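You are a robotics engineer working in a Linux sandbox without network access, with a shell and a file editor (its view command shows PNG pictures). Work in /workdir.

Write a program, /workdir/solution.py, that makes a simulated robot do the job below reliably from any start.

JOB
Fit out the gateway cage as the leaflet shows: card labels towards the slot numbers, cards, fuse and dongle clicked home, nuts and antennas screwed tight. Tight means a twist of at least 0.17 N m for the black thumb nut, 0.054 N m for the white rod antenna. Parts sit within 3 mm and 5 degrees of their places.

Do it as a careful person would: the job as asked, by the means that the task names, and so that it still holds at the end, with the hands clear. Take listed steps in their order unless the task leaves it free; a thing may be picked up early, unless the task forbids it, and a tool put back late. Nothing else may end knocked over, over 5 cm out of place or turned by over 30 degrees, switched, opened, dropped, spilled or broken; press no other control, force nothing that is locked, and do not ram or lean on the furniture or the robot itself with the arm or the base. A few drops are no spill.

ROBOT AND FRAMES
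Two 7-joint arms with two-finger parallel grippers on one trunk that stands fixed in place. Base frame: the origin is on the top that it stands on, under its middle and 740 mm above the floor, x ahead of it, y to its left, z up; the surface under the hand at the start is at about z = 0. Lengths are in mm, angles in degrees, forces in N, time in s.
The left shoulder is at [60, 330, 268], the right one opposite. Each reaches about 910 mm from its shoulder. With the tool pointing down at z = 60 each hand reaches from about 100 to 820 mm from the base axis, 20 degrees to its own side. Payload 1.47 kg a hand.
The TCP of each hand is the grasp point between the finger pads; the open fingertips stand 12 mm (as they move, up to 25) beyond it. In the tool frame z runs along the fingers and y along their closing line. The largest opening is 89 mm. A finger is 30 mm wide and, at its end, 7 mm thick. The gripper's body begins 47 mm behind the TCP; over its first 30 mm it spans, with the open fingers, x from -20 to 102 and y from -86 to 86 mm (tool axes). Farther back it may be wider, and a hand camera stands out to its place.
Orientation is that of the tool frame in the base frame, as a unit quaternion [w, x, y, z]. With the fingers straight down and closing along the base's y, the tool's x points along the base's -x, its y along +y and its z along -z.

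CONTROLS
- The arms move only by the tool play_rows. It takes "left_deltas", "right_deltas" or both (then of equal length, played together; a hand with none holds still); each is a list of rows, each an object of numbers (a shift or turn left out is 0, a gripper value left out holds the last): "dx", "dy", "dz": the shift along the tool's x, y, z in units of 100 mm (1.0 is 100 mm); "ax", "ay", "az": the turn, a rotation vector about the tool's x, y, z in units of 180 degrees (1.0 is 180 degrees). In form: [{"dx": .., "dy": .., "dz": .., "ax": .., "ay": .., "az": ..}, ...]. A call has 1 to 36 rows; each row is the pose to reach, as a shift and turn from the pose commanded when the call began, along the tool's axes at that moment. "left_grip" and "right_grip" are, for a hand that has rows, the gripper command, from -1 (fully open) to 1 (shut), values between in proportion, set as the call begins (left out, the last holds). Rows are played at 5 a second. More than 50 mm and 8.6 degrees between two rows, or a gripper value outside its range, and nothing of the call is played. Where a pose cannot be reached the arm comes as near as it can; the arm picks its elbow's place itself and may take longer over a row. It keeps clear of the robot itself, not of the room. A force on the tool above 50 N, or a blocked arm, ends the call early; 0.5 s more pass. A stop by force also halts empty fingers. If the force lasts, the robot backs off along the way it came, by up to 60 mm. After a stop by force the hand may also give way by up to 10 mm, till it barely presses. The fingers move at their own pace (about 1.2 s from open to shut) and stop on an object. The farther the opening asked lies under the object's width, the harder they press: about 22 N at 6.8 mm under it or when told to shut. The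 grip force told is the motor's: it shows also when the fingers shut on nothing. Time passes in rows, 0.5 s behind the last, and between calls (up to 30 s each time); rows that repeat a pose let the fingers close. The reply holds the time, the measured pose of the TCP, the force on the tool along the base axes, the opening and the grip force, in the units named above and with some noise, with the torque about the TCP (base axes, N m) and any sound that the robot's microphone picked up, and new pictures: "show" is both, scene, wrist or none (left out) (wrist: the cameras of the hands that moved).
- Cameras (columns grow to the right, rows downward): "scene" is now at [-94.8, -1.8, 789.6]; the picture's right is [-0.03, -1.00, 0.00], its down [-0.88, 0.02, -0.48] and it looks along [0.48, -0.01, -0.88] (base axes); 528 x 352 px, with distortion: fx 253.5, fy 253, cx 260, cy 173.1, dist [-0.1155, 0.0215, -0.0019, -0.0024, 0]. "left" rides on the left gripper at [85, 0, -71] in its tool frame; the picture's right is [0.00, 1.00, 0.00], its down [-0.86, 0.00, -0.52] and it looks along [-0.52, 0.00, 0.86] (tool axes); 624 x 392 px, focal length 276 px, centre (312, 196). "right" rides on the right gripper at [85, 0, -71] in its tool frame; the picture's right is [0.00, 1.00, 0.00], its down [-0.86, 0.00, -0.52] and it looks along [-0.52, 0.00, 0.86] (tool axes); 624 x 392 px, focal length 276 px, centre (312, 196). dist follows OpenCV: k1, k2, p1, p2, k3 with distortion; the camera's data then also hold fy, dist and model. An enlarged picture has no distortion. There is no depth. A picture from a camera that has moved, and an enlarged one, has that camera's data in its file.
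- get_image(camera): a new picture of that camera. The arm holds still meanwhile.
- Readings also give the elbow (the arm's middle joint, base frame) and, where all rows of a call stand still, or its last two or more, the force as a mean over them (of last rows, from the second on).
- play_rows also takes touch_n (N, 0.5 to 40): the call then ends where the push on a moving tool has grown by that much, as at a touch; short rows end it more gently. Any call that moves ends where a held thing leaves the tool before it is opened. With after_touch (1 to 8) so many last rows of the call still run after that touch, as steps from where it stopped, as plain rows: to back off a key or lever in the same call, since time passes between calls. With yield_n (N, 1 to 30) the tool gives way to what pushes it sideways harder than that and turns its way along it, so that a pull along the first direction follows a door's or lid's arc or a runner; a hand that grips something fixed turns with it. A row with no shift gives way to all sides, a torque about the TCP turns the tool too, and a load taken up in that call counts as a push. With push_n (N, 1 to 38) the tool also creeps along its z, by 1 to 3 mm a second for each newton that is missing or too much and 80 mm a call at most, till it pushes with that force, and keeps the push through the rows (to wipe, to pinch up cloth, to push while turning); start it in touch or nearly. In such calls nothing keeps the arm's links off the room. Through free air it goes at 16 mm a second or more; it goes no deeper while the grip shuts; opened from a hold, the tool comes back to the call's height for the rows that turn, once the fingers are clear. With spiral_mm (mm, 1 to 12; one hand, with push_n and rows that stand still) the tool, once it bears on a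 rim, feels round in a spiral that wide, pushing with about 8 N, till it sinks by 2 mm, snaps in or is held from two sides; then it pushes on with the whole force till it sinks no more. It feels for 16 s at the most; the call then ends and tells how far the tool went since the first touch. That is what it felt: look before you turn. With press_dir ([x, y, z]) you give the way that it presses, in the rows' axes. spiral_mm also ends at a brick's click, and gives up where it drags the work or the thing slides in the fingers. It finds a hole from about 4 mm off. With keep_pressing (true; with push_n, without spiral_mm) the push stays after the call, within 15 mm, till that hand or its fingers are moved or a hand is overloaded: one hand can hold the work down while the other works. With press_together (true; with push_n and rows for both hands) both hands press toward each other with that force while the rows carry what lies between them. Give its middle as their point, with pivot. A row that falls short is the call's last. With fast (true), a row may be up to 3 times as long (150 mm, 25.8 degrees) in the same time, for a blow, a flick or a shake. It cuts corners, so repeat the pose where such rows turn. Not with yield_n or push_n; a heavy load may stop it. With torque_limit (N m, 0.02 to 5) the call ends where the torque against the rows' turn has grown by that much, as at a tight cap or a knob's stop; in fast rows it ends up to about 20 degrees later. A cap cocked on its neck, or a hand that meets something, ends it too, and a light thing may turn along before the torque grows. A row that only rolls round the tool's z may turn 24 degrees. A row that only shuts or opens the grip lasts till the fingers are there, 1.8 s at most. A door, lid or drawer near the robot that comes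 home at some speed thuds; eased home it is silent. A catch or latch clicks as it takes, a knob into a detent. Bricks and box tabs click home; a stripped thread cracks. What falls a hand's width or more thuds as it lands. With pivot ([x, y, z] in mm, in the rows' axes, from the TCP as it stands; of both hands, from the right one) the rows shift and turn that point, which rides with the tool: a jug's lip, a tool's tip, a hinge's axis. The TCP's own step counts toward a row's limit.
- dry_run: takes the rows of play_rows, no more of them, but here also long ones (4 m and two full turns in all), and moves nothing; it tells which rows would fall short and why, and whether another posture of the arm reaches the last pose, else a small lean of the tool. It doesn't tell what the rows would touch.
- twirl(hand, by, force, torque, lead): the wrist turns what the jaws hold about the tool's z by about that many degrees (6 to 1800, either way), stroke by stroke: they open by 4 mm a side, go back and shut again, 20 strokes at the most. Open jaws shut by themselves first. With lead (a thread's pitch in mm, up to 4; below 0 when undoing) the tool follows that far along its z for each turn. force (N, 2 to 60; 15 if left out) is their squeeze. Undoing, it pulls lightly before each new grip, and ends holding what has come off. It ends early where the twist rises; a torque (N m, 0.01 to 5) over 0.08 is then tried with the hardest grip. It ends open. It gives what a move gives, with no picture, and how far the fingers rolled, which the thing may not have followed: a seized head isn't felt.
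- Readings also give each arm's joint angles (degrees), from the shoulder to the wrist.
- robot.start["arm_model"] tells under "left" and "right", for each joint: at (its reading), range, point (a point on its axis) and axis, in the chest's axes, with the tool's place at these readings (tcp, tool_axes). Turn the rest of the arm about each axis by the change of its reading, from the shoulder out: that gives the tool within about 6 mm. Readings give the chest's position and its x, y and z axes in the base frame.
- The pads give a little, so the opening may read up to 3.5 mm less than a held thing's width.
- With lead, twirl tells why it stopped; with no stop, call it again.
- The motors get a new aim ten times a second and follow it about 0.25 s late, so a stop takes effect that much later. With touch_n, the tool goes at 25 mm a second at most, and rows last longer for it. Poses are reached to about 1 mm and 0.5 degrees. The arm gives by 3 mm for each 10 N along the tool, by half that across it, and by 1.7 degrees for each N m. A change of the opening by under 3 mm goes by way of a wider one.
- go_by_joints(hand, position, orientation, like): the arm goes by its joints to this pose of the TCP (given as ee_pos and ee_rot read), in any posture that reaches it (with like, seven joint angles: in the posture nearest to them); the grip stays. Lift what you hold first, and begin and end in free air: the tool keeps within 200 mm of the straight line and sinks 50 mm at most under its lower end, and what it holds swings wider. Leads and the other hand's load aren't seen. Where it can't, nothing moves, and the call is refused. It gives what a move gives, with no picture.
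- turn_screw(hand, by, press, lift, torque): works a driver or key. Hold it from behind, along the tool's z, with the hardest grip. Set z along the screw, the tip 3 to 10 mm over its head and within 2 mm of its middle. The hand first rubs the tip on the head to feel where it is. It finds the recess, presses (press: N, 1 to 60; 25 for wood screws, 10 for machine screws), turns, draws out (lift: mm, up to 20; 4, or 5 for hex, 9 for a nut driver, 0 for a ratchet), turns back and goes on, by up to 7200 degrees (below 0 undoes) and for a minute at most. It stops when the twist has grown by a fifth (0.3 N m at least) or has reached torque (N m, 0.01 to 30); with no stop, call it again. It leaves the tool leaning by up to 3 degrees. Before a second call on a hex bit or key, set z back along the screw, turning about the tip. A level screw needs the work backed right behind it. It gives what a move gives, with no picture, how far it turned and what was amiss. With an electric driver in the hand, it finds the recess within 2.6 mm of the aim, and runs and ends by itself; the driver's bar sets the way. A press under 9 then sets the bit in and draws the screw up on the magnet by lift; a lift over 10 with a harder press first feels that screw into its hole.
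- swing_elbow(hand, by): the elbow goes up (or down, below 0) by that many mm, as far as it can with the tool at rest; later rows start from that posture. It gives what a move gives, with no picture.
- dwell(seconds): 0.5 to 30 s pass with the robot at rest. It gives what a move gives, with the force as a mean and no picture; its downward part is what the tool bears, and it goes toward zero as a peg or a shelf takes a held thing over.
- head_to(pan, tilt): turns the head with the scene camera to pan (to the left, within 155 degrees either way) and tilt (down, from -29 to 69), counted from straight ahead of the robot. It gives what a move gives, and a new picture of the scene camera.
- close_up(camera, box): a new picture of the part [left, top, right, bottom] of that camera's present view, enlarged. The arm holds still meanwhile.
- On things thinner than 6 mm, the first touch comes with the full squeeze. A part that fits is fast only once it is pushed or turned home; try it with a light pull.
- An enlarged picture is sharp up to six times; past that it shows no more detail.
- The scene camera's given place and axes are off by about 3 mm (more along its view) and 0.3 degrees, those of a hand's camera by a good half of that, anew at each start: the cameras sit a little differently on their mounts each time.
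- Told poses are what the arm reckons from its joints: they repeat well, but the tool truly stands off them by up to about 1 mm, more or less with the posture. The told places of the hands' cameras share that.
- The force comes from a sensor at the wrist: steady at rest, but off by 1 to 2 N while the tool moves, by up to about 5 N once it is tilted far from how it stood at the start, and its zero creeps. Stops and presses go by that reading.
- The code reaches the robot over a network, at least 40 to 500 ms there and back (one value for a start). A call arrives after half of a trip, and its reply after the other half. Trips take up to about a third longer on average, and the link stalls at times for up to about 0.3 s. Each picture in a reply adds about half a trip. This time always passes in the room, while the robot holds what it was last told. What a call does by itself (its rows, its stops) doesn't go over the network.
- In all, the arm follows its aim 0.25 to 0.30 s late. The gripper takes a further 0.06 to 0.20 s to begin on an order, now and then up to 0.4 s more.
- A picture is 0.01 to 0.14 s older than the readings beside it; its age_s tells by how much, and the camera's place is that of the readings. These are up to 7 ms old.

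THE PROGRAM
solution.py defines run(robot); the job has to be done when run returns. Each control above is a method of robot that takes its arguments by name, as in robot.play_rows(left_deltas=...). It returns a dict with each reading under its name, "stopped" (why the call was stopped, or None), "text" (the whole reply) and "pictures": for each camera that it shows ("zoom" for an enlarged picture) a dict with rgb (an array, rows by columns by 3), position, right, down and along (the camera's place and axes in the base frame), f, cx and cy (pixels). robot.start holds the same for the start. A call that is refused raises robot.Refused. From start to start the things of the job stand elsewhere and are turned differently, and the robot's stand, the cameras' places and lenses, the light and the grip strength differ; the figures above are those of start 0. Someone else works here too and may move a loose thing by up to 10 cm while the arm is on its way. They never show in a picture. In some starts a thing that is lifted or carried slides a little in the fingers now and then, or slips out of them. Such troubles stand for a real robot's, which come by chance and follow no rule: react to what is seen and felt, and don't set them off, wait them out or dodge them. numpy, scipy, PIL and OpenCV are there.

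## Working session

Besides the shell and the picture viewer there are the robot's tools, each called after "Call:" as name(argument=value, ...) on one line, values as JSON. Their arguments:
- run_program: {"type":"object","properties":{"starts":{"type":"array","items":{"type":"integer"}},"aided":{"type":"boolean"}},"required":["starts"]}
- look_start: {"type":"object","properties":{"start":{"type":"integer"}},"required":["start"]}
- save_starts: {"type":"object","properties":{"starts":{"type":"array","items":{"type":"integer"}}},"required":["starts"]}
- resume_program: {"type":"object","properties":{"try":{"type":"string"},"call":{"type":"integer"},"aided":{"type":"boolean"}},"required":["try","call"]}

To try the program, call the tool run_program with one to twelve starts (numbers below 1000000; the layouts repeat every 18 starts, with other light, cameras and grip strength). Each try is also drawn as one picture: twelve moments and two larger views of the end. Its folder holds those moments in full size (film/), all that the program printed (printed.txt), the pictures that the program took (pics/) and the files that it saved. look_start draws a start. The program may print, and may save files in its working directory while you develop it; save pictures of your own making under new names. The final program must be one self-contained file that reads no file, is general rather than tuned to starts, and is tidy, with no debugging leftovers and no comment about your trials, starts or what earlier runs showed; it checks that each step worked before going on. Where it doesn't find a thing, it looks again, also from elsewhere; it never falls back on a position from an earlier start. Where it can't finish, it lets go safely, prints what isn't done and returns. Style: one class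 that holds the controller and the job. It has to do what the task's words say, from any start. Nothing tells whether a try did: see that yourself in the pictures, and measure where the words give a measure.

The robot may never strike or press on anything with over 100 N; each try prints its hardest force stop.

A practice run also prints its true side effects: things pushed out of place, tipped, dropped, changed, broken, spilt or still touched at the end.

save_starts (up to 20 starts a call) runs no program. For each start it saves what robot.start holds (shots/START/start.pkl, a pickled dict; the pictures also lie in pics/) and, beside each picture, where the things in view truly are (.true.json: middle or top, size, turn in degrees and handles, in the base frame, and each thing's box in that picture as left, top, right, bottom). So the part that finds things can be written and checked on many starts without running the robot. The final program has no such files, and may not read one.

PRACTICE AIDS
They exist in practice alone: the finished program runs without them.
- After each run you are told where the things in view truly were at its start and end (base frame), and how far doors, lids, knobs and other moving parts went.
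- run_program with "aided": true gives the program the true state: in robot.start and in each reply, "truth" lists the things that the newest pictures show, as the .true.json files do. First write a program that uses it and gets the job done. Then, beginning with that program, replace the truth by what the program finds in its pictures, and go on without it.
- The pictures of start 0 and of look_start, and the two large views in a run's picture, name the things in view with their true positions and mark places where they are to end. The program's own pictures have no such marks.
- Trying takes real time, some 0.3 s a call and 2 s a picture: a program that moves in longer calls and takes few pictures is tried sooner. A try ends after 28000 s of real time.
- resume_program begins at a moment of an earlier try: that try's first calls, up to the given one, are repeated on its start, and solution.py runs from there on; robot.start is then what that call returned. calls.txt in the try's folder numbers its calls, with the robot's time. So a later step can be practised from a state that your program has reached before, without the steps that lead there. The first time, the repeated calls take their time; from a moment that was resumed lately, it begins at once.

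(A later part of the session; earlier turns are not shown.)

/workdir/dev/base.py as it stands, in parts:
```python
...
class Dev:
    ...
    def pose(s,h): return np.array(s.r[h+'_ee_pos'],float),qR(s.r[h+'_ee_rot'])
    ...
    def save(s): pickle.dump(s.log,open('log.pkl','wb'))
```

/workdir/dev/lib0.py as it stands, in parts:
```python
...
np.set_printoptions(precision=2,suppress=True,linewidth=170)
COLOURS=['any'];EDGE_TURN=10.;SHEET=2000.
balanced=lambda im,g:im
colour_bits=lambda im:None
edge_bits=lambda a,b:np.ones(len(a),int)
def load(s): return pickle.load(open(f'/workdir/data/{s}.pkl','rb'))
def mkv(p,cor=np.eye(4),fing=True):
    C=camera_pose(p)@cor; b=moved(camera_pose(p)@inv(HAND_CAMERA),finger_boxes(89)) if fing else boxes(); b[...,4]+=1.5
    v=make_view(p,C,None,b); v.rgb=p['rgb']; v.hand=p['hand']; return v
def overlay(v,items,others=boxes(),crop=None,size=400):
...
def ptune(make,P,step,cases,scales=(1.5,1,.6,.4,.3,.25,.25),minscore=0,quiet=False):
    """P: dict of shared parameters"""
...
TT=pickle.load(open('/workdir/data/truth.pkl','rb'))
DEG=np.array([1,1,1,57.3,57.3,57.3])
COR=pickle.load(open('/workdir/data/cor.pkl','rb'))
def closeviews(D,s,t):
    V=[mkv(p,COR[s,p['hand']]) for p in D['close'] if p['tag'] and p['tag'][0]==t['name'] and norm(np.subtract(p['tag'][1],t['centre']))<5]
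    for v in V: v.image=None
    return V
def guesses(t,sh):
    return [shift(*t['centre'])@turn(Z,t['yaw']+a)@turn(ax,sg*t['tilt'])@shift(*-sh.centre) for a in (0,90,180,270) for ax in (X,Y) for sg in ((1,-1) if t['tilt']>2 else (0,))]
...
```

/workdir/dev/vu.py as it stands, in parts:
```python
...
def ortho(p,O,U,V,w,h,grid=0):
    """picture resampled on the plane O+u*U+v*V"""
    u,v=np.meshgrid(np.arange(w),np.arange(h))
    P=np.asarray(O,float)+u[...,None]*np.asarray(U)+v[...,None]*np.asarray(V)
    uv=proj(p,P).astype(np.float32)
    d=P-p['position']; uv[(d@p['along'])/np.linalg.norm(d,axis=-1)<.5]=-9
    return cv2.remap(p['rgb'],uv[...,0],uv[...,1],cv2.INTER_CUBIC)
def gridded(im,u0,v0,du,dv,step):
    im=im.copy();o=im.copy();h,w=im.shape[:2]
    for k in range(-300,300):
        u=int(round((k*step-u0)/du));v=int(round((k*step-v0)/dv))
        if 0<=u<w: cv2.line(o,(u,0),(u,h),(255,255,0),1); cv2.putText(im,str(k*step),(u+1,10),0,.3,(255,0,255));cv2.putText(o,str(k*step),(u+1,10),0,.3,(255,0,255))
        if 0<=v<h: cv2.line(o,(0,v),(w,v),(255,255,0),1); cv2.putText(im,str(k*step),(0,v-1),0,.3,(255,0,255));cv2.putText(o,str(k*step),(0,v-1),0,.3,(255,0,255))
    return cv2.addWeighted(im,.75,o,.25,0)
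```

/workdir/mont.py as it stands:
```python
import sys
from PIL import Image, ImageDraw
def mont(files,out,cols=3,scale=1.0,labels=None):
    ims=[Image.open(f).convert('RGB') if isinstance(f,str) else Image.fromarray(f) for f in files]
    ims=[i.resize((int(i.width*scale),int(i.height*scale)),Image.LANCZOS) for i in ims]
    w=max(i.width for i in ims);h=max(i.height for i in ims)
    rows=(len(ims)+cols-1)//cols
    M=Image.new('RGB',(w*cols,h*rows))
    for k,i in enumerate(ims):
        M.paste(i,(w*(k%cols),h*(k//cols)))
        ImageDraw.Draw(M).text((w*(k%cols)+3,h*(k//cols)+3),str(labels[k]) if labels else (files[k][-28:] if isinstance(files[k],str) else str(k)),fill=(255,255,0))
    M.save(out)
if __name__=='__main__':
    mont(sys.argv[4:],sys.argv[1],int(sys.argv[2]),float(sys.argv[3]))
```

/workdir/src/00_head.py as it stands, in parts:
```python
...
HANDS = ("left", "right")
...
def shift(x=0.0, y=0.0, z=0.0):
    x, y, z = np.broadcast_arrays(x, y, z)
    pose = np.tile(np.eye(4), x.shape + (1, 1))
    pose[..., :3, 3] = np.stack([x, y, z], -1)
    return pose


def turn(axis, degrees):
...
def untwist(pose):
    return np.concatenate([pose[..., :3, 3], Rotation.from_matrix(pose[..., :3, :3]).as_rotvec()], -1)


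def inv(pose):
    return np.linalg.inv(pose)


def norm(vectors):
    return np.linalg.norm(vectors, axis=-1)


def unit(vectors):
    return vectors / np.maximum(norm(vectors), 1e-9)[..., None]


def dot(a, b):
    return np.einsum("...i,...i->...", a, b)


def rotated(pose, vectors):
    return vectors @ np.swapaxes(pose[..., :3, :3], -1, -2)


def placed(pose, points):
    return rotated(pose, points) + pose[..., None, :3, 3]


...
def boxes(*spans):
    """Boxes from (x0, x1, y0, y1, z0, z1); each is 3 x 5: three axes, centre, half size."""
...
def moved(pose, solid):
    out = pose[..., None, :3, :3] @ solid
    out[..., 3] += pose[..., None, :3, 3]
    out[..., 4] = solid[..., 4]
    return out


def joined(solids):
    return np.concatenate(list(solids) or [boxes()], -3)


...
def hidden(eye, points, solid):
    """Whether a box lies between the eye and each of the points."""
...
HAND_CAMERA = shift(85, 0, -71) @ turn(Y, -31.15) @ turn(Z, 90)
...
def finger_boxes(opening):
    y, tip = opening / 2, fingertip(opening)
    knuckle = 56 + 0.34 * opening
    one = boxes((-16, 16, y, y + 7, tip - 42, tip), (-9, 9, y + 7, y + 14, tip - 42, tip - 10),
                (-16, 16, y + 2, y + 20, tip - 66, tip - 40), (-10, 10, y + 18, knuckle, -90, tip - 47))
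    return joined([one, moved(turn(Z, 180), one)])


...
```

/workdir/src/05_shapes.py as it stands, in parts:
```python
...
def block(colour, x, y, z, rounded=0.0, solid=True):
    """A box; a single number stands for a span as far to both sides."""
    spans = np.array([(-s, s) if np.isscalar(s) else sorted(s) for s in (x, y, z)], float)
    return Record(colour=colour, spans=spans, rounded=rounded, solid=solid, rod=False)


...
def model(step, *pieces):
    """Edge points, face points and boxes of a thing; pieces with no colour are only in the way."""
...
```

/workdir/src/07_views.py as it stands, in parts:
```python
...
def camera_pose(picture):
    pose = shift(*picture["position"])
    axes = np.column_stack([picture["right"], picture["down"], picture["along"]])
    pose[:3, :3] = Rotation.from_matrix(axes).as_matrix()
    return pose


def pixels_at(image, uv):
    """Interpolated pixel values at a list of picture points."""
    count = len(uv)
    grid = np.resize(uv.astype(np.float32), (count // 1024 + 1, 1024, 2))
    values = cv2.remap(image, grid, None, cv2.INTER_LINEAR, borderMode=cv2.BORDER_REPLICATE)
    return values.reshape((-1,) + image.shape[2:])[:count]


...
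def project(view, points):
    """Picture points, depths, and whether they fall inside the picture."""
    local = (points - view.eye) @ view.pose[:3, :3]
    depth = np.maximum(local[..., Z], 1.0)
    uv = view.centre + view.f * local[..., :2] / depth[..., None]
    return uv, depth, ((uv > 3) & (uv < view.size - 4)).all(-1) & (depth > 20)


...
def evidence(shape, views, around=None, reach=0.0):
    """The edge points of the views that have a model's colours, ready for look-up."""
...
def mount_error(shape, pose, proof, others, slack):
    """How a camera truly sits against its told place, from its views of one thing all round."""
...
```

View /workdir/v/c.png

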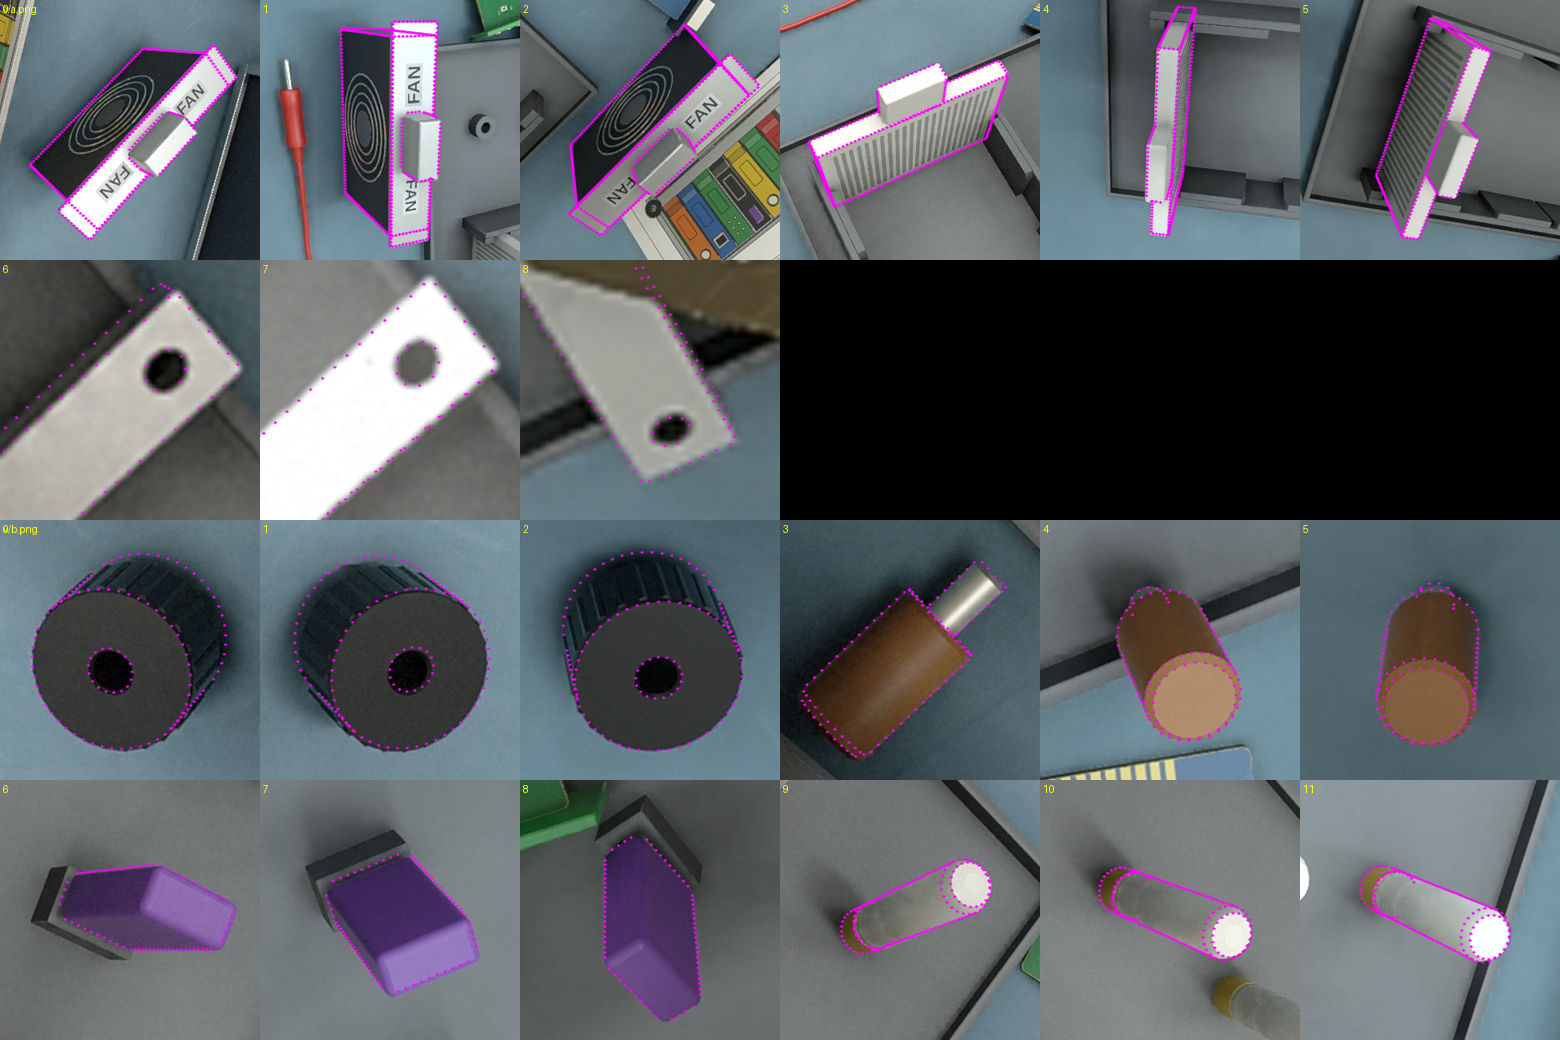

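```bash
cd /workdir
cat > src/06_things.py <<'E'


SLOTS = -51.0 + 24 * np.arange(7)
CAGE_TOP = 78.0
STUDS = ((-114.5, -47.0), (114.5, -47.0))
SOCKET_Y = 40.0
SIDES = (-1, 1)
GUIDES = [(-111.5, -104), (-64.2, -54.1), (96.1, 111.5)] + [(x + 3.1, x + 20.9) for x in SLOTS[:-1]]
CAGE = model(4, *[block("metal", (s * 111.5, s * 118.3), 61.5, (2.9, CAGE_TOP)) for s in SIDES],
             *[block("metal", 111.5, (s * 50.6, s * 58.2), (2.9, CAGE_TOP)) for s in SIDES],
             *[rod("metal", 2.4, (CAGE_TOP, 101.6), *stud) for stud in STUDS],
             block("metal", 111.5, 61.1, (1.5, 2.9)), block("green", (-64.9, 106.9), 44.6, (9, 10.4)),
             *[block("red", span, (s * 46.3, s * 50.6), (77.9, CAGE_TOP), solid=False)
               for s in SIDES for span in GUIDES],
             *[block("white", (x + s * 1.55, x + s * 4.25), 38.8, (16.5, 16.6), solid=False)
               for s in SIDES for x in SLOTS])


def card(colour, board, *fittings):
    """A card; its origin is the middle of the underside of its plate, its label is towards -y."""
    return model(2, block(colour, 11.5, 55.9, (0, 2.4)), block(colour, 6.2, 15, (0, 20), rounded=2),
                 block(board, 0.8, 50, (-68.1, 0)), block("gold", (0.85, 0.9), 35.7, (-67.7, -62), solid=False),
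                 *fittings)


AERIAL_SOCKET = (rod("gold", 4.8, (2.4, 5.5), y=SOCKET_Y), rod("gold", 2.8, (4, 10.8), y=SOCKET_Y),
                 rod("gold", 1.9, (11, 12.5), y=SOCKET_Y))
SHAPES = {
    "cage": CAGE,
    "fan": model(2, block("metal", 11.5, 56, (0, 2.4)), block("metal", 6.1, 15, (0, 19.8), rounded=2),
                 block("black", 10.6, 49.9, (-68, 0))),
    "filter": model(2, block("white", 4.6, 15, (-4, 20), rounded=1.5), block("white", 4.6, 50, (-68, -0.5))),
    "red card": card("red", "green", rod("black", 6.9, (2.4, 12.3), y=SOCKET_Y)),
    "green card": card("green", "green", *[rod("white", 1.8, (2.4, 3), x, y, solid=False)
                                           for x in (-5, 5) for y in (26, 34, 42)]),
    "yellow card": card("yellow", "olive", *AERIAL_SOCKET),
    "black card": card("black", "blue", block("white", 4.6, (SOCKET_Y - 8.3, SOCKET_Y + 8.3), (2.4, 11.5))),
    "blue card": card("blue", "blue", block("white", 8, (SOCKET_Y - 7, SOCKET_Y + 7), (2.4, 3.4))),
    "orange card": card("orange", "olive", *AERIAL_SOCKET),
    "lock bar": model(2, block("metal", 121.7, 7.2, (0, 8.6)),
                      *[rod("metal", 2.7, (8.5, 8.6), x, solid=False) for x, _ in STUDS]),
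    "nut": model(1.5, rod("black", 11.9, (1, 17)), rod("black", 3.3, (16.9, 17), solid=False), rod(None, 6, (0, 2))),
    "fuse": model(1.5, rod("brown", 7, (11.1, 32.8)), rod("brown", 6, (33, 34)), rod("metal", 3, (0.4, 11))),
    "dongle": model(1.5, block("purple", 4.5, 9, (9.2, 44), rounded=1.5), block("metal", 2.3, 6, (0, 9.2))),
    "antenna": model(1.5, rod("white", 6.3, (10, 61.8)), rod("white", 5, (62, 64)), rod("gold", 6.3, (0.6, 10))),
}
E
cd dev && python - <<'E'
s=open('lib0.py').read()
s=s.replace("COLOURS=['any'];","COLOURS=['any','red','green','yellow','black','blue','orange','olive','gold','white','metal','brown','purple'];").replace("edge_bits=lambda a,b:np.ones(len(a),int)","edge_bits=lambda a,b:np.full(len(a),65535)\nexec(open('/workdir/src/06_things.py').read())")
s+='''
def kind(t):
    n=t['name']
    return n.split()[0]+' card' if 'card' in n else [k for k in SHAPES if k in n][0]
'''
open('lib0.py','w').write(s)
E
cat > mkgt.py <<'E'
from lib0 import *
for s in map(int,sys.argv[1:]):
    D=load(s); SV=[mkv(p,COR[s,p['hand']]) for p in D['survey']+D['cal']]; G=[]
    for v in SV: v.image=None
    for t in TT[s]:
        k=kind(t); sh=copy.deepcopy(SHAPES[k]); sh.edges.colour[:]=0; c=np.array(t['centre'],float)
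        V=closeviews(D,s,t); V+=sorted(SV,key=lambda v:norm(v.eye-c))[:5-len(V)]
        ev=evidence(sh,V,c,sh.radius+10); sl=(1,1,1,2,2,2)
        rs=sorted((fit(sh,g,ev,boxes(),(1,1,1,8,8,8) if t['tilt']>2 else sl,(3,1.5,.7),300) for g in guesses(t,sh)),key=lambda r:-r.score)
        r=max((fit(sh,rs[0].pose@turn(Z,a),ev,boxes(),sl,(1,.5),4000) for a in (0,180)),key=lambda r:r.score)
        G.append((k,r.pose,r.score))
    print(s,len(G),[(k,round(float(sc),2)) for k,p,sc in G if sc<.5])
    pickle.dump(G,open(f'/workdir/data/gt{s}.pkl','wb'))
E
time (python mkgt.py 0 1 2 3 4 5 6 7 8 & python mkgt.py 9 10 11 12 13 14 15 16 17; wait)
```

```text
9 17 []
10 16 [('red card', 0.2)]
11 17 []
12 16 []
0 17 [('green card', 0.25)]
1 17 [('black card', 0.29)]
2 17 []
3 16 []
4 17 [('green card', 0.18)]
5 16 [('yellow card', 0.2)]Traceback (most recent call last):
  File "/workdir/dev/mkgt.py", line 6, in <module>
    k=kind(t); sh=copy.deepcopy(SHAPES[k]); sh.edges.colour[:]=0; c=np.array(t['centre'],float)
  File "/workdir/dev/lib0.py", line 75, in kind
    return n.split()[0]+' card' if 'card' in n else [k for k in SHAPES if k in n][0]
                                                    ~~~~~~~~~~~~~~~~~~~~~~~~~~~~~^^^
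IndexError: list index out of range
Traceback (most recent call last):
  File "/workdir/dev/mkgt.py", line 6, in <module>
    k=kind(t); sh=copy.deepcopy(SHAPES[k]); sh.edges.colour[:]=0; c=np.array(t['centre'],float)
  File "/workdir/dev/lib0.py", line 75, in kind
    return n.split()[0]+' card' if 'card' in n else [k for k in SHAPES if k in n][0]
                                                    ~~~~~~~~~~~~~~~~~~~~~~~~~~~~~^^^
IndexError: list index out of range

real	0m43.823s
user	1m13.260s
sys	0m0.716s
```

```bash
cd /workdir/dev && python - <<'E'
from lib0 import *
for s in TT:
    ks=[]
    for t in TT[s]:
        try: ks.append(kind(t))
        except: print(s,t)
    miss=[k for k in SHAPES if ks.count(k)<1+(k in('nut','antenna','green card'))]
    if miss: print(s,'missing',miss)
TT={s:[t for t in T if any(k.split()[-1] in t['name'] for k in SHAPES)] for s,T in TT.items()}
pickle.dump(TT,open('/workdir/data/truth.pkl','wb'))
E
(python mkgt.py 6 7 8 17 & python mkgt.py 13 14 15 16; wait)
cat > t9.py <<'E'
from lib0 import *
rows=[];rng=np.random.default_rng(0);MED={}
for s in range(18):
    D=load(s);G=pickle.load(open(f'/workdir/data/gt{s}.pkl','rb'))
    for h in HANDS:
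        m=np.array([np.median(p['rgb'][::4,::4].reshape(-1,3),0) for p in D['survey'] if p['hand']==h]); 
        px=np.vstack([p['rgb'][::4,::4].reshape(-1,3) for p in D['survey'] if p['hand']==h]).astype(float)+1
        q=np.log(px[:,2]/px[:,0]); mat=np.median(px[(q>np.percentile(q,60))],0); MED[s,h]=mat
        if s<9: print(s,h,mat,mat/mat[1],'bright',np.percentile([p['rgb'].mean() for p in D['survey'] if p['hand']==h],[0,50,100]),'finger',np.percentile([p['rgb'][290:310,150:170].mean() for p in D['survey'] if p['hand']==h],[0,50,100]))
    for p in D['survey']+D['cal']+[p for p in D['close'] if p['tag']]:
        C=camera_pose(p)@COR[s,p['hand']]; v=Record(pose=C,eye=C[:3,3],f=p['f'],centre=np.array([p['cx'],p['cy']])-.5,size=np.array([624,392])); im=cv2.GaussianBlur(p['rgb'].astype(np.float32),(0,0),.9)
        fb=moved(C@inv(HAND_CAMERA),finger_boxes(89)); allb=joined([fb]+[moved(g[1],SHAPES[g[0]].opaque) for g in G])
        for k,pose,sc in G:
            if sc<.5: continue
            F=SHAPES[k].faces; P=placed(pose,F.point); uv,d,ins=project(v,P); ok=ins&(dot(rotated(pose,F.normal),unit(v.eye-P))>.3)
            if pose[2,2]>.8 and k not in('nut','fuse','dongle','antenna','lock bar','cage'): ok&=P[:,2]>48
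            i=rng.permutation(np.flatnonzero(ok))[:40]; i=i[~hidden(v.eye,P[i],allb)]
            if len(i): rows.append(np.c_[pixels_at(im,uv[i]),np.tile(MED[s,p['hand']],(len(i),1)),F.colour[i],np.full(len(i),list(SHAPES).index(k)),np.full(len(i),s),F.point[i,2]>0])
        if p['f']<300:
            P=np.c_[rng.uniform(0,480,300),rng.uniform(-450,450,300),np.zeros(300)]; uv,d,ins=project(v,P); b=allb.copy(); b[...,4]+=5; ins&=~hidden(v.eye,P,b); n=ins.sum()
            if n: rows.append(np.c_[pixels_at(im,uv[ins]),np.tile(MED[s,p['hand']],(n,1)),np.zeros(n),np.full(n,-1),np.full(n,s),np.zeros(n)])
np.save('/workdir/data/col.npy',np.vstack(rows).astype(np.float32))
E
time python t9.py
```

```text
3 missing ['antenna']
5 missing ['antenna']
6 {'name': 'gateway leaflet', 'centre': [594.0, -244.0, 133.0], 'size': [420.0, 193.0, 265.0], 'yaw': -90.0, 'tilt': 0, 'foot_top_z': [0.0, 265.0]}
6 {'name': 'gateway fittings tray', 'centre': [306.0, -495.0, 17.0], 'size': [240.0, 250.0, 34.0], 'yaw': -90.0, 'tilt': 0, 'foot_top_z': [0.0, 34.0]}
8 missing ['antenna']
10 missing ['antenna']
12 missing ['antenna']
13 {'name': 'gateway fittings tray', 'centre': [356.0, -45.0, 17.0], 'size': [240.0, 250.0, 34.0], 'yaw': -90.0, 'tilt': 0, 'foot_top_z': [0.0, 34.0]}
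13 {'name': 'gateway leaflet', 'centre': [646.0, 224.0, 133.0], 'size': [420.0, 193.0, 265.0], 'yaw': -91.0, 'tilt': 0, 'foot_top_z': [0.0, 265.0]}
14 missing ['nut']
16 missing ['antenna']
13 17 []
14 16 [('black card', 0.23)]
15 17 [('yellow card', 0.23)]
16 16 [('filter', 0.49), ('blue card', 0.45), ('nut', 0.45), ('fuse', 0.44), ('antenna', 0.39)]
0 left [ 91. 112. 125.] [0.81 1.   1.12] bright [ 97.66 112.95 116.88] finger [21.54 27.87 34.47]
0 right [ 93. 118. 128.] [0.79 1.   1.08] bright [ 97.25 103.1  115.15] finger [26.81 35.47 38.27]
1 left [ 86. 109. 117.] [0.79 1.   1.07] bright [ 89.73  98.33 112.08] finger [19.9  28.85 35.44]
1 right [ 92. 118. 129.] [0.78 1.   1.09] bright [ 91.77 100.28 118.15] finger [27.5  35.79 43.13]
2 left [ 95. 119. 131.] [0.8 1.  1.1] bright [100.26 110.62 121.86] finger [26.09 38.26 46.13]
2 right [ 83. 111. 126.] [0.75 1.   1.14] bright [ 88.42  96.58 115.64] finger [24.94 35.13 44.45]
3 left [ 91. 109. 116.] [0.83 1.   1.06] bright [ 88.36  99.34 107.64] finger [18.79 24.98 28.29]
3 right [ 84. 102. 108.] [0.82 1.   1.06] bright [ 81.05  90.   115.42] finger [15.93 23.09 28.92]
4 left [ 85. 110. 122.] [0.77 1.   1.11] bright [ 91.92 104.5  118.26] finger [20.68 32.74 35.47]
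4 right [ 79. 103. 114.] [0.77 1.   1.11] bright [ 77.54  89.69 106.49] finger [23.37 32.92 41.48]
5 left [ 77. 100. 113.] [0.77 1.   1.13] bright [ 83.57  93.33 106.68] finger [17.04 26.05 31.18]
5 right [ 85. 113. 129.] [0.75 1.   1.14] bright [ 85.86 103.21 114.75] finger [17.16 26.33 31.47]Traceback (most recent call last):
  File "/workdir/dev/mkgt.py", line 6, in <module>
    k=kind(t); sh=copy.deepcopy(SHAPES[k]); sh.edges.colour[:]=0; c=np.array(t['centre'],float)
                                ~~~~~~^^^
KeyError: 'card card'
Traceback (most recent call last):
  File "/workdir/dev/t9.py", line 4, in <module>
    D=load(s);G=pickle.load(open(f'/workdir/data/gt{s}.pkl','rb'))
                            ~~~~^^^^^^^^^^^^^^^^^^^^^^^^^^^^^^^^^
FileNotFoundError: [Errno 2] No such file or directory: '/workdir/data/gt6.pkl'

real	0m4.218s
user	0m3.978s
sys	0m0.228s
```

```bash
cd /workdir/dev && python - <<'E'
from lib0 import *
print([t for T in TT.values() for t in T if kind(t) not in SHAPES])
TT={s:[t for t in T if kind(t) in SHAPES] for s,T in TT.items()}
pickle.dump(TT,open('/workdir/data/truth.pkl','wb'))
E
(python mkgt.py 6 7 & python mkgt.py 8 17; wait); sed -i 's/if s<9: print/if 0: print/' t9.py; python t9.py
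cat > t10.py <<'E'
from lib0 import *
R=np.load('/workdir/data/col.npy'); rgb=R[:,:3]*[86,110,122]/R[:,3:6]; hsv=cv2.cvtColor(rgb[None].astype(np.float32),cv2.COLOR_RGB2HSV)[0]
K=list(SHAPES)+['bg']
for c,k,u in sorted(set(map(tuple,R[:,[6,7,9]].astype(int)))):
    m=(R[:,6]==c)&(R[:,7]==k)&(R[:,9]==u)
    if m.sum()<150: continue
    h=(hsv[m,0]+30)%360-30;q=[3,15,50,85,97]
    print('%-6s %-11s %d'%(COLOURS[c],K[k],u),'H',np.percentile(h,q).astype(int),'S',(100*np.percentile(hsv[m,1],q)).astype(int),'V',np.percentile(hsv[m,2],q).astype(int))
E
python t10.py
```

```text
[{'name': 'card tray', 'centre': [306.0, 75.0, 17.0], 'size': [240.0, 250.0, 34.0], 'yaw': -90.0, 'tilt': 0, 'foot_top_z': [0.0, 34.0]}]
6 17 [('lock bar', 0.48), ('red card', 0.41)]
7 17 []
8 16 [('antenna', 0.47)]
17 17 [('blue card', 0.25)]
any    bg          0 H [ 76 167 198 200 203] S [ 1  3 28 29 31] V [ 50  87 121 146 166]
red    red card    0 H [ -3   3  10  83 164] S [28 47 82 93 95] V [ 26  40  61  91 133]
red    red card    1 H [-1  2  3  5 11] S [26 55 69 79 91] V [ 55 102 168 209 234]
green  cage        1 H [  5  59 116 130 135] S [ 4  6 16 39 54] V [ 39  66  98 152 192]
green  red card    0 H [ 22  88 134 139 141] S [13 36 57 71 83] V [ 14  60 103 127 171]
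green  green card  0 H [ 59 121 135 139 141] S [12 32 52 69 76] V [ 34  82 107 131 167]
green  green card  1 H [110 125 128 133 155] S [25 36 48 63 72] V [ 42  67 126 169 193]
yellow yellow card 0 H [42 44 47 49 62] S [ 6 54 83 94 96] V [ 44  66  89 136 207]
yellow yellow card 1 H [44 47 49 52 64] S [22 58 74 86 93] V [ 71 128 188 228 244]
black  fan         0 H [ 45  65 177 202 211] S [ 3  5 11 24 33] V [12 17 27 56 84]
black  red card    1 H [ -5   1   5  59 209] S [ 2 10 42 86 93] V [  9  18  34  72 121]
black  black card  0 H [ 99 203 210 215 221] S [ 2 30 51 65 73] V [ 10  16  33  77 131]
black  black card  1 H [ 34  56 132 203 214] S [ 1  2  5 28 44] V [  9  20  49  81 129]
black  nut         1 H [ 21  43 145 200 214] S [ 1  3 10 38 49] V [  6  14  33  66 101]
blue   black card  0 H [ 48 202 209 211 213] S [ 4 26 50 61 67] V [ 49 100 125 147 177]
blue   blue card   0 H [ 52 208 210 212 217] S [ 8 32 55 65 80] V [ 34  66 127 151 181]
blue   blue card   1 H [211 214 216 217 220] S [25 47 61 72 82] V [ 54  87 159 199 220]
orange orange card 0 H [17 21 24 26 31] S [26 57 78 91 95] V [ 53  66  90 131 182]
orange orange card 1 H [19 22 25 27 31] S [43 57 72 83 93] V [ 79 128 197 234 254]
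olive  yellow card 0 H [36 40 42 46 58] S [ 7 16 31 46 63] V [ 41  69  90 119 186]
olive  orange card 0 H [23 37 42 46 63] S [ 7 20 31 47 77] V [ 20  65  91 118 171]
gold   red card    0 H [50 53 60 64 70] S [35 42 48 52 59] V [131 147 170 193 203]
gold   green card  0 H [49 52 59 66 77] S [34 43 47 53 61] V [107 137 166 190 210]
gold   yellow card 0 H [44 45 46 48 52] S [42 48 53 59 63] V [ 92 150 188 208 226]
gold   black card  0 H [ 44  45  50  61 103] S [10 24 33 40 45] V [113 138 167 192 224]
gold   orange card 0 H [45 45 47 50 57] S [34 45 50 53 58] V [122 156 178 197 211]
gold   orange card 1 H [26 29 40 46 56] S [27 52 68 82 92] V [ 89 119 172 216 241]
gold   antenna     1 H [43 45 46 52 76] S [ 4 11 41 70 76] V [ 54  64  79 100 126]
white  filter      0 H [ 50  58  73 109 173] S [2 3 5 7 8] V [ 77  98 133 220 242]
white  filter      1 H [ 48  56  69 112 183] S [1 3 5 7 8] V [ 97 117 162 227 247]
white  green card  1 H [ 74 101 116 126 134] S [21 29 36 47 66] V [ 53  71 149 185 208]
white  black card  1 H [ 35  47  60 152 193] S [ 2  4  8 14 31] V [ 18  47 121 203 259]
white  blue card   1 H [ 35  41  57 213 218] S [ 2  4 10 23 63] V [ 25  39 109 185 219]
white  antenna     1 H [ 44  50  64  89 150] S [ 2  3  6  9 34] V [ 74  90 116 167 230]
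metal  cage        1 H [  4   7 185 200 208] S [ 1  3 22 59 83] V [ 26  51  92 153 235]
metal  fan         1 H [ 52  75 139 192 220] S [ 1  1  2  5 11] V [ 72 113 171 223 251]
metal  lock bar    1 H [ 27  61 101 186 214] S [ 0  1  3  5 11] V [ 56  89 175 223 257]
metal  fuse        1 H [ 21  25  81 194 198] S [ 2  5 17 35 63] V [ 33  44  65 110 163]
metal  dongle      1 H [ 42 114 207 264 272] S [ 1  3  8 26 50] V [ 14  23  38  62 113]
brown  fuse        1 H [ 20  23  25  27 139] S [ 5 28 50 64 71] V [ 37  54  83 148 170]
purple dongle      1 H [241 264 268 271 273] S [ 8 33 49 63 67] V [ 38  53  79 155 180]
```

```bash
cd /workdir/dev && cat > t8.py <<'E'
from lib0 import *
from vu import ortho,gridded
ims=[]
for s,c in ((12,(356,225)),(9,(356,-445))):
    D=load(s)
    P=sorted(D['survey'],key=lambda p:norm(p['position'][:2]-np.array(c)))
    p=P[0]; im=ortho(p,[c[0]+150,c[1]+150,4],[0,-.5,0],[-.5,0,0],600,600); print(p['position'])
    ims.append(gridded((255*(im/255.)**.7).astype(np.uint8),-150,150,.5,-.5,50))
    p=sorted(D['survey'],key=lambda p:norm(p['position'][:2]-np.array(c)+[156,-90]))[0]; im=ortho(p,[c[0]+150,c[1]+150,4],[0,-.5,0],[-.5,0,0],600,600); print(p['position'])
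    ims.append(gridded((255*(im/255.)**.7).astype(np.uint8),-150,150,.5,-.5,50))
mont(ims,'/workdir/v/a.png',2,1)
E
python t8.py
```

```text
[359.7 292.3 340.1]
[199.3 291.3 339.9]
[ 360.8 -402.6  339.6]
[ 200.4 -402.9  339.5]
```

View /workdir/v/a.png

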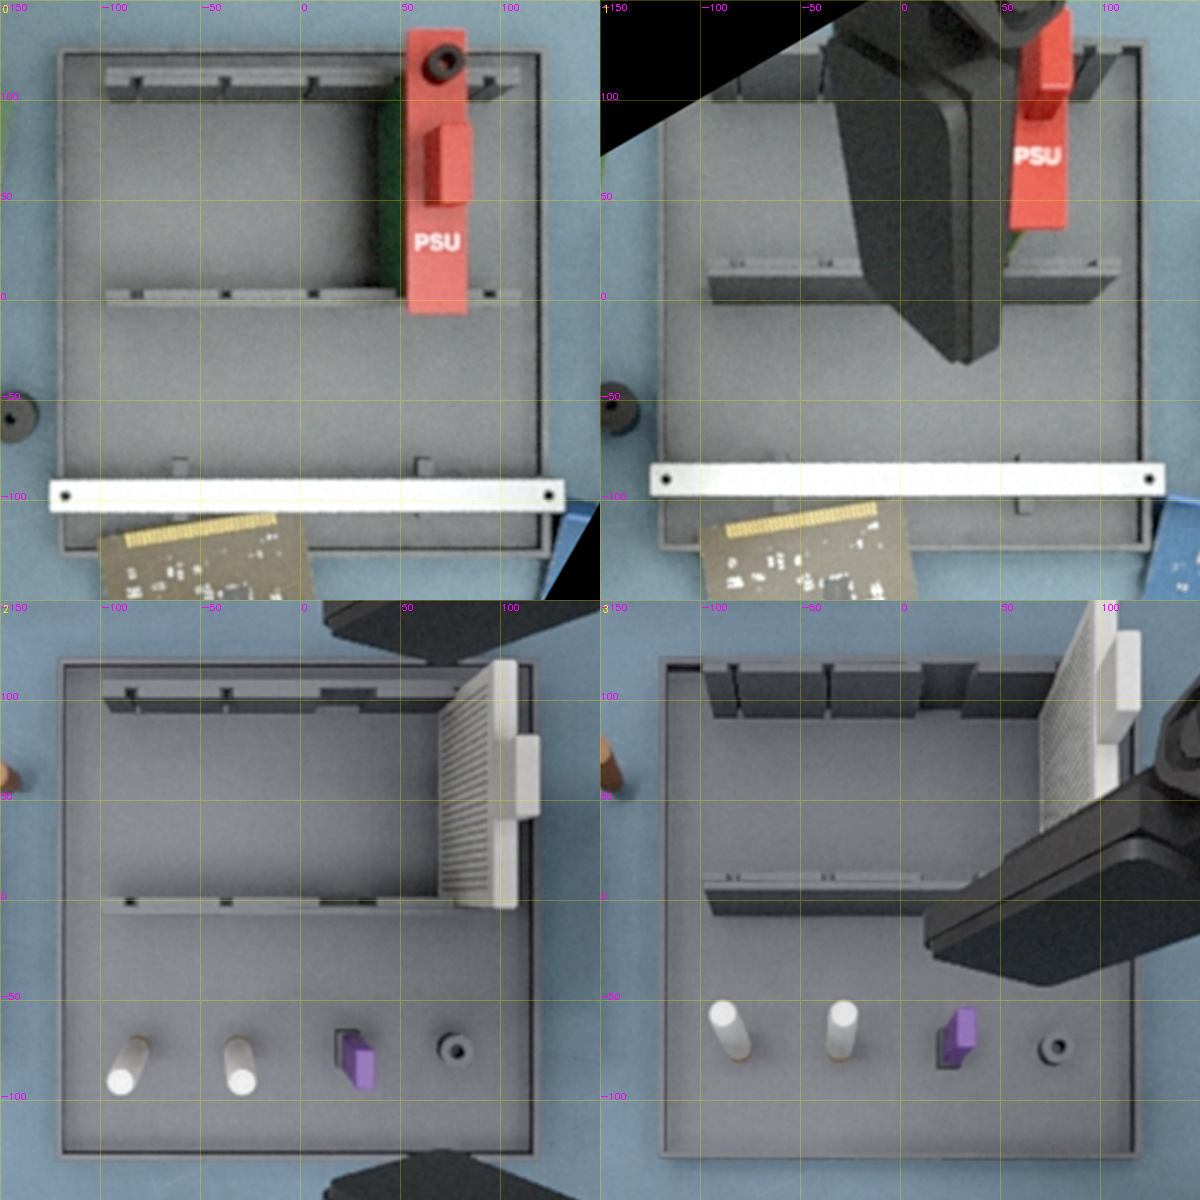

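```bash
cd /workdir/dev && cat > t7.py <<'E'
from lib0 import *
def make(p):
    return [block(A,(s*(p.x-p.t),s*p.x),p.y,(0,p.h)) for s in SIDES]+[block(A,p.x,(s*(p.y-p.t),s*p.y),(0,p.h)) for s in SIDES]+[block(A,p.x-p.t,p.y-p.t,(0,4)),block(A,p.rx,(p.a0,p.a1),(4,p.rh)),block(A,p.rx,(p.b0,p.b1),(4,p.rh))]
P0=dict(x=120,y=125,t=2.5,h=12,rx=95,a0=-1,a1=7,b0=99,b1=107,rh=34)
cases=[]
for s,oy in ((12,0),(9,-100),(1,-100),(4,-100),(7,100)):
    D=load(s)
    for c in ((356,225+oy),(356,-345+oy)):
        cases.append([shift(*c,0)@turn(Z,-90),[mkv(p,COR[s,p['hand']]) for p in sorted(D['survey'],key=lambda p:norm(p['position'][:2]-np.array(c)))[:7]],(6,6,.3,.1,.1,3)])
P=ptune(make,P0,4,cases,(3,2,1.5,1,.7,.7,.5,.5),minscore=.3)
D=load(1);ims=[]
fing=model(1.5,*[block(A,15,(s*44.5,s*51.5),(-27,12),rounded=0) for s in(-1,1)])
for s,i in((1,0),(1,1),(4,0),(5,3)):
    p=load(s)['finger'][i]; v=mkv(dict(p,rgb=np.clip(p['rgb']*2.,0,255).astype(np.uint8)),COR[s,p['hand']],fing=False); st=p['state'];h=p['hand']
    T=shift(*st[h+'_ee_pos']);T[:3,:3]=Rotation.from_quat(np.roll(st[h+'_ee_rot'],-1)).as_matrix(); print(untwist(inv(T@HAND_CAMERA)@camera_pose(p))*DEG,st[h+'_gripper_width'])
    ims.append(overlay(v,[(fing,T)],size=392))
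mont(ims,'/workdir/v/a.png',2,1)
E
python t7.py
```

```text
n 10 scores [0.56 0.65 0.66 0.68 0.73] x=117.87 y=123.63 t=-0.01 h=8.40 rx=93.33 a0=-1.98 a1=5.70 b0=98.70 b1=106.51 rh=34.20
[-0.01 -0.21  0.03 -0.11 -0.14 -0.01] 88.8
[-0.01 -0.21  0.03 -0.12 -0.16  0.  ] 88.8
[ 0.13  0.04  0.09  0.02 -0.05  0.08] 88.8
[-0.33 -0.35  0.83  0.05  0.14 -0.03] 88.8
```

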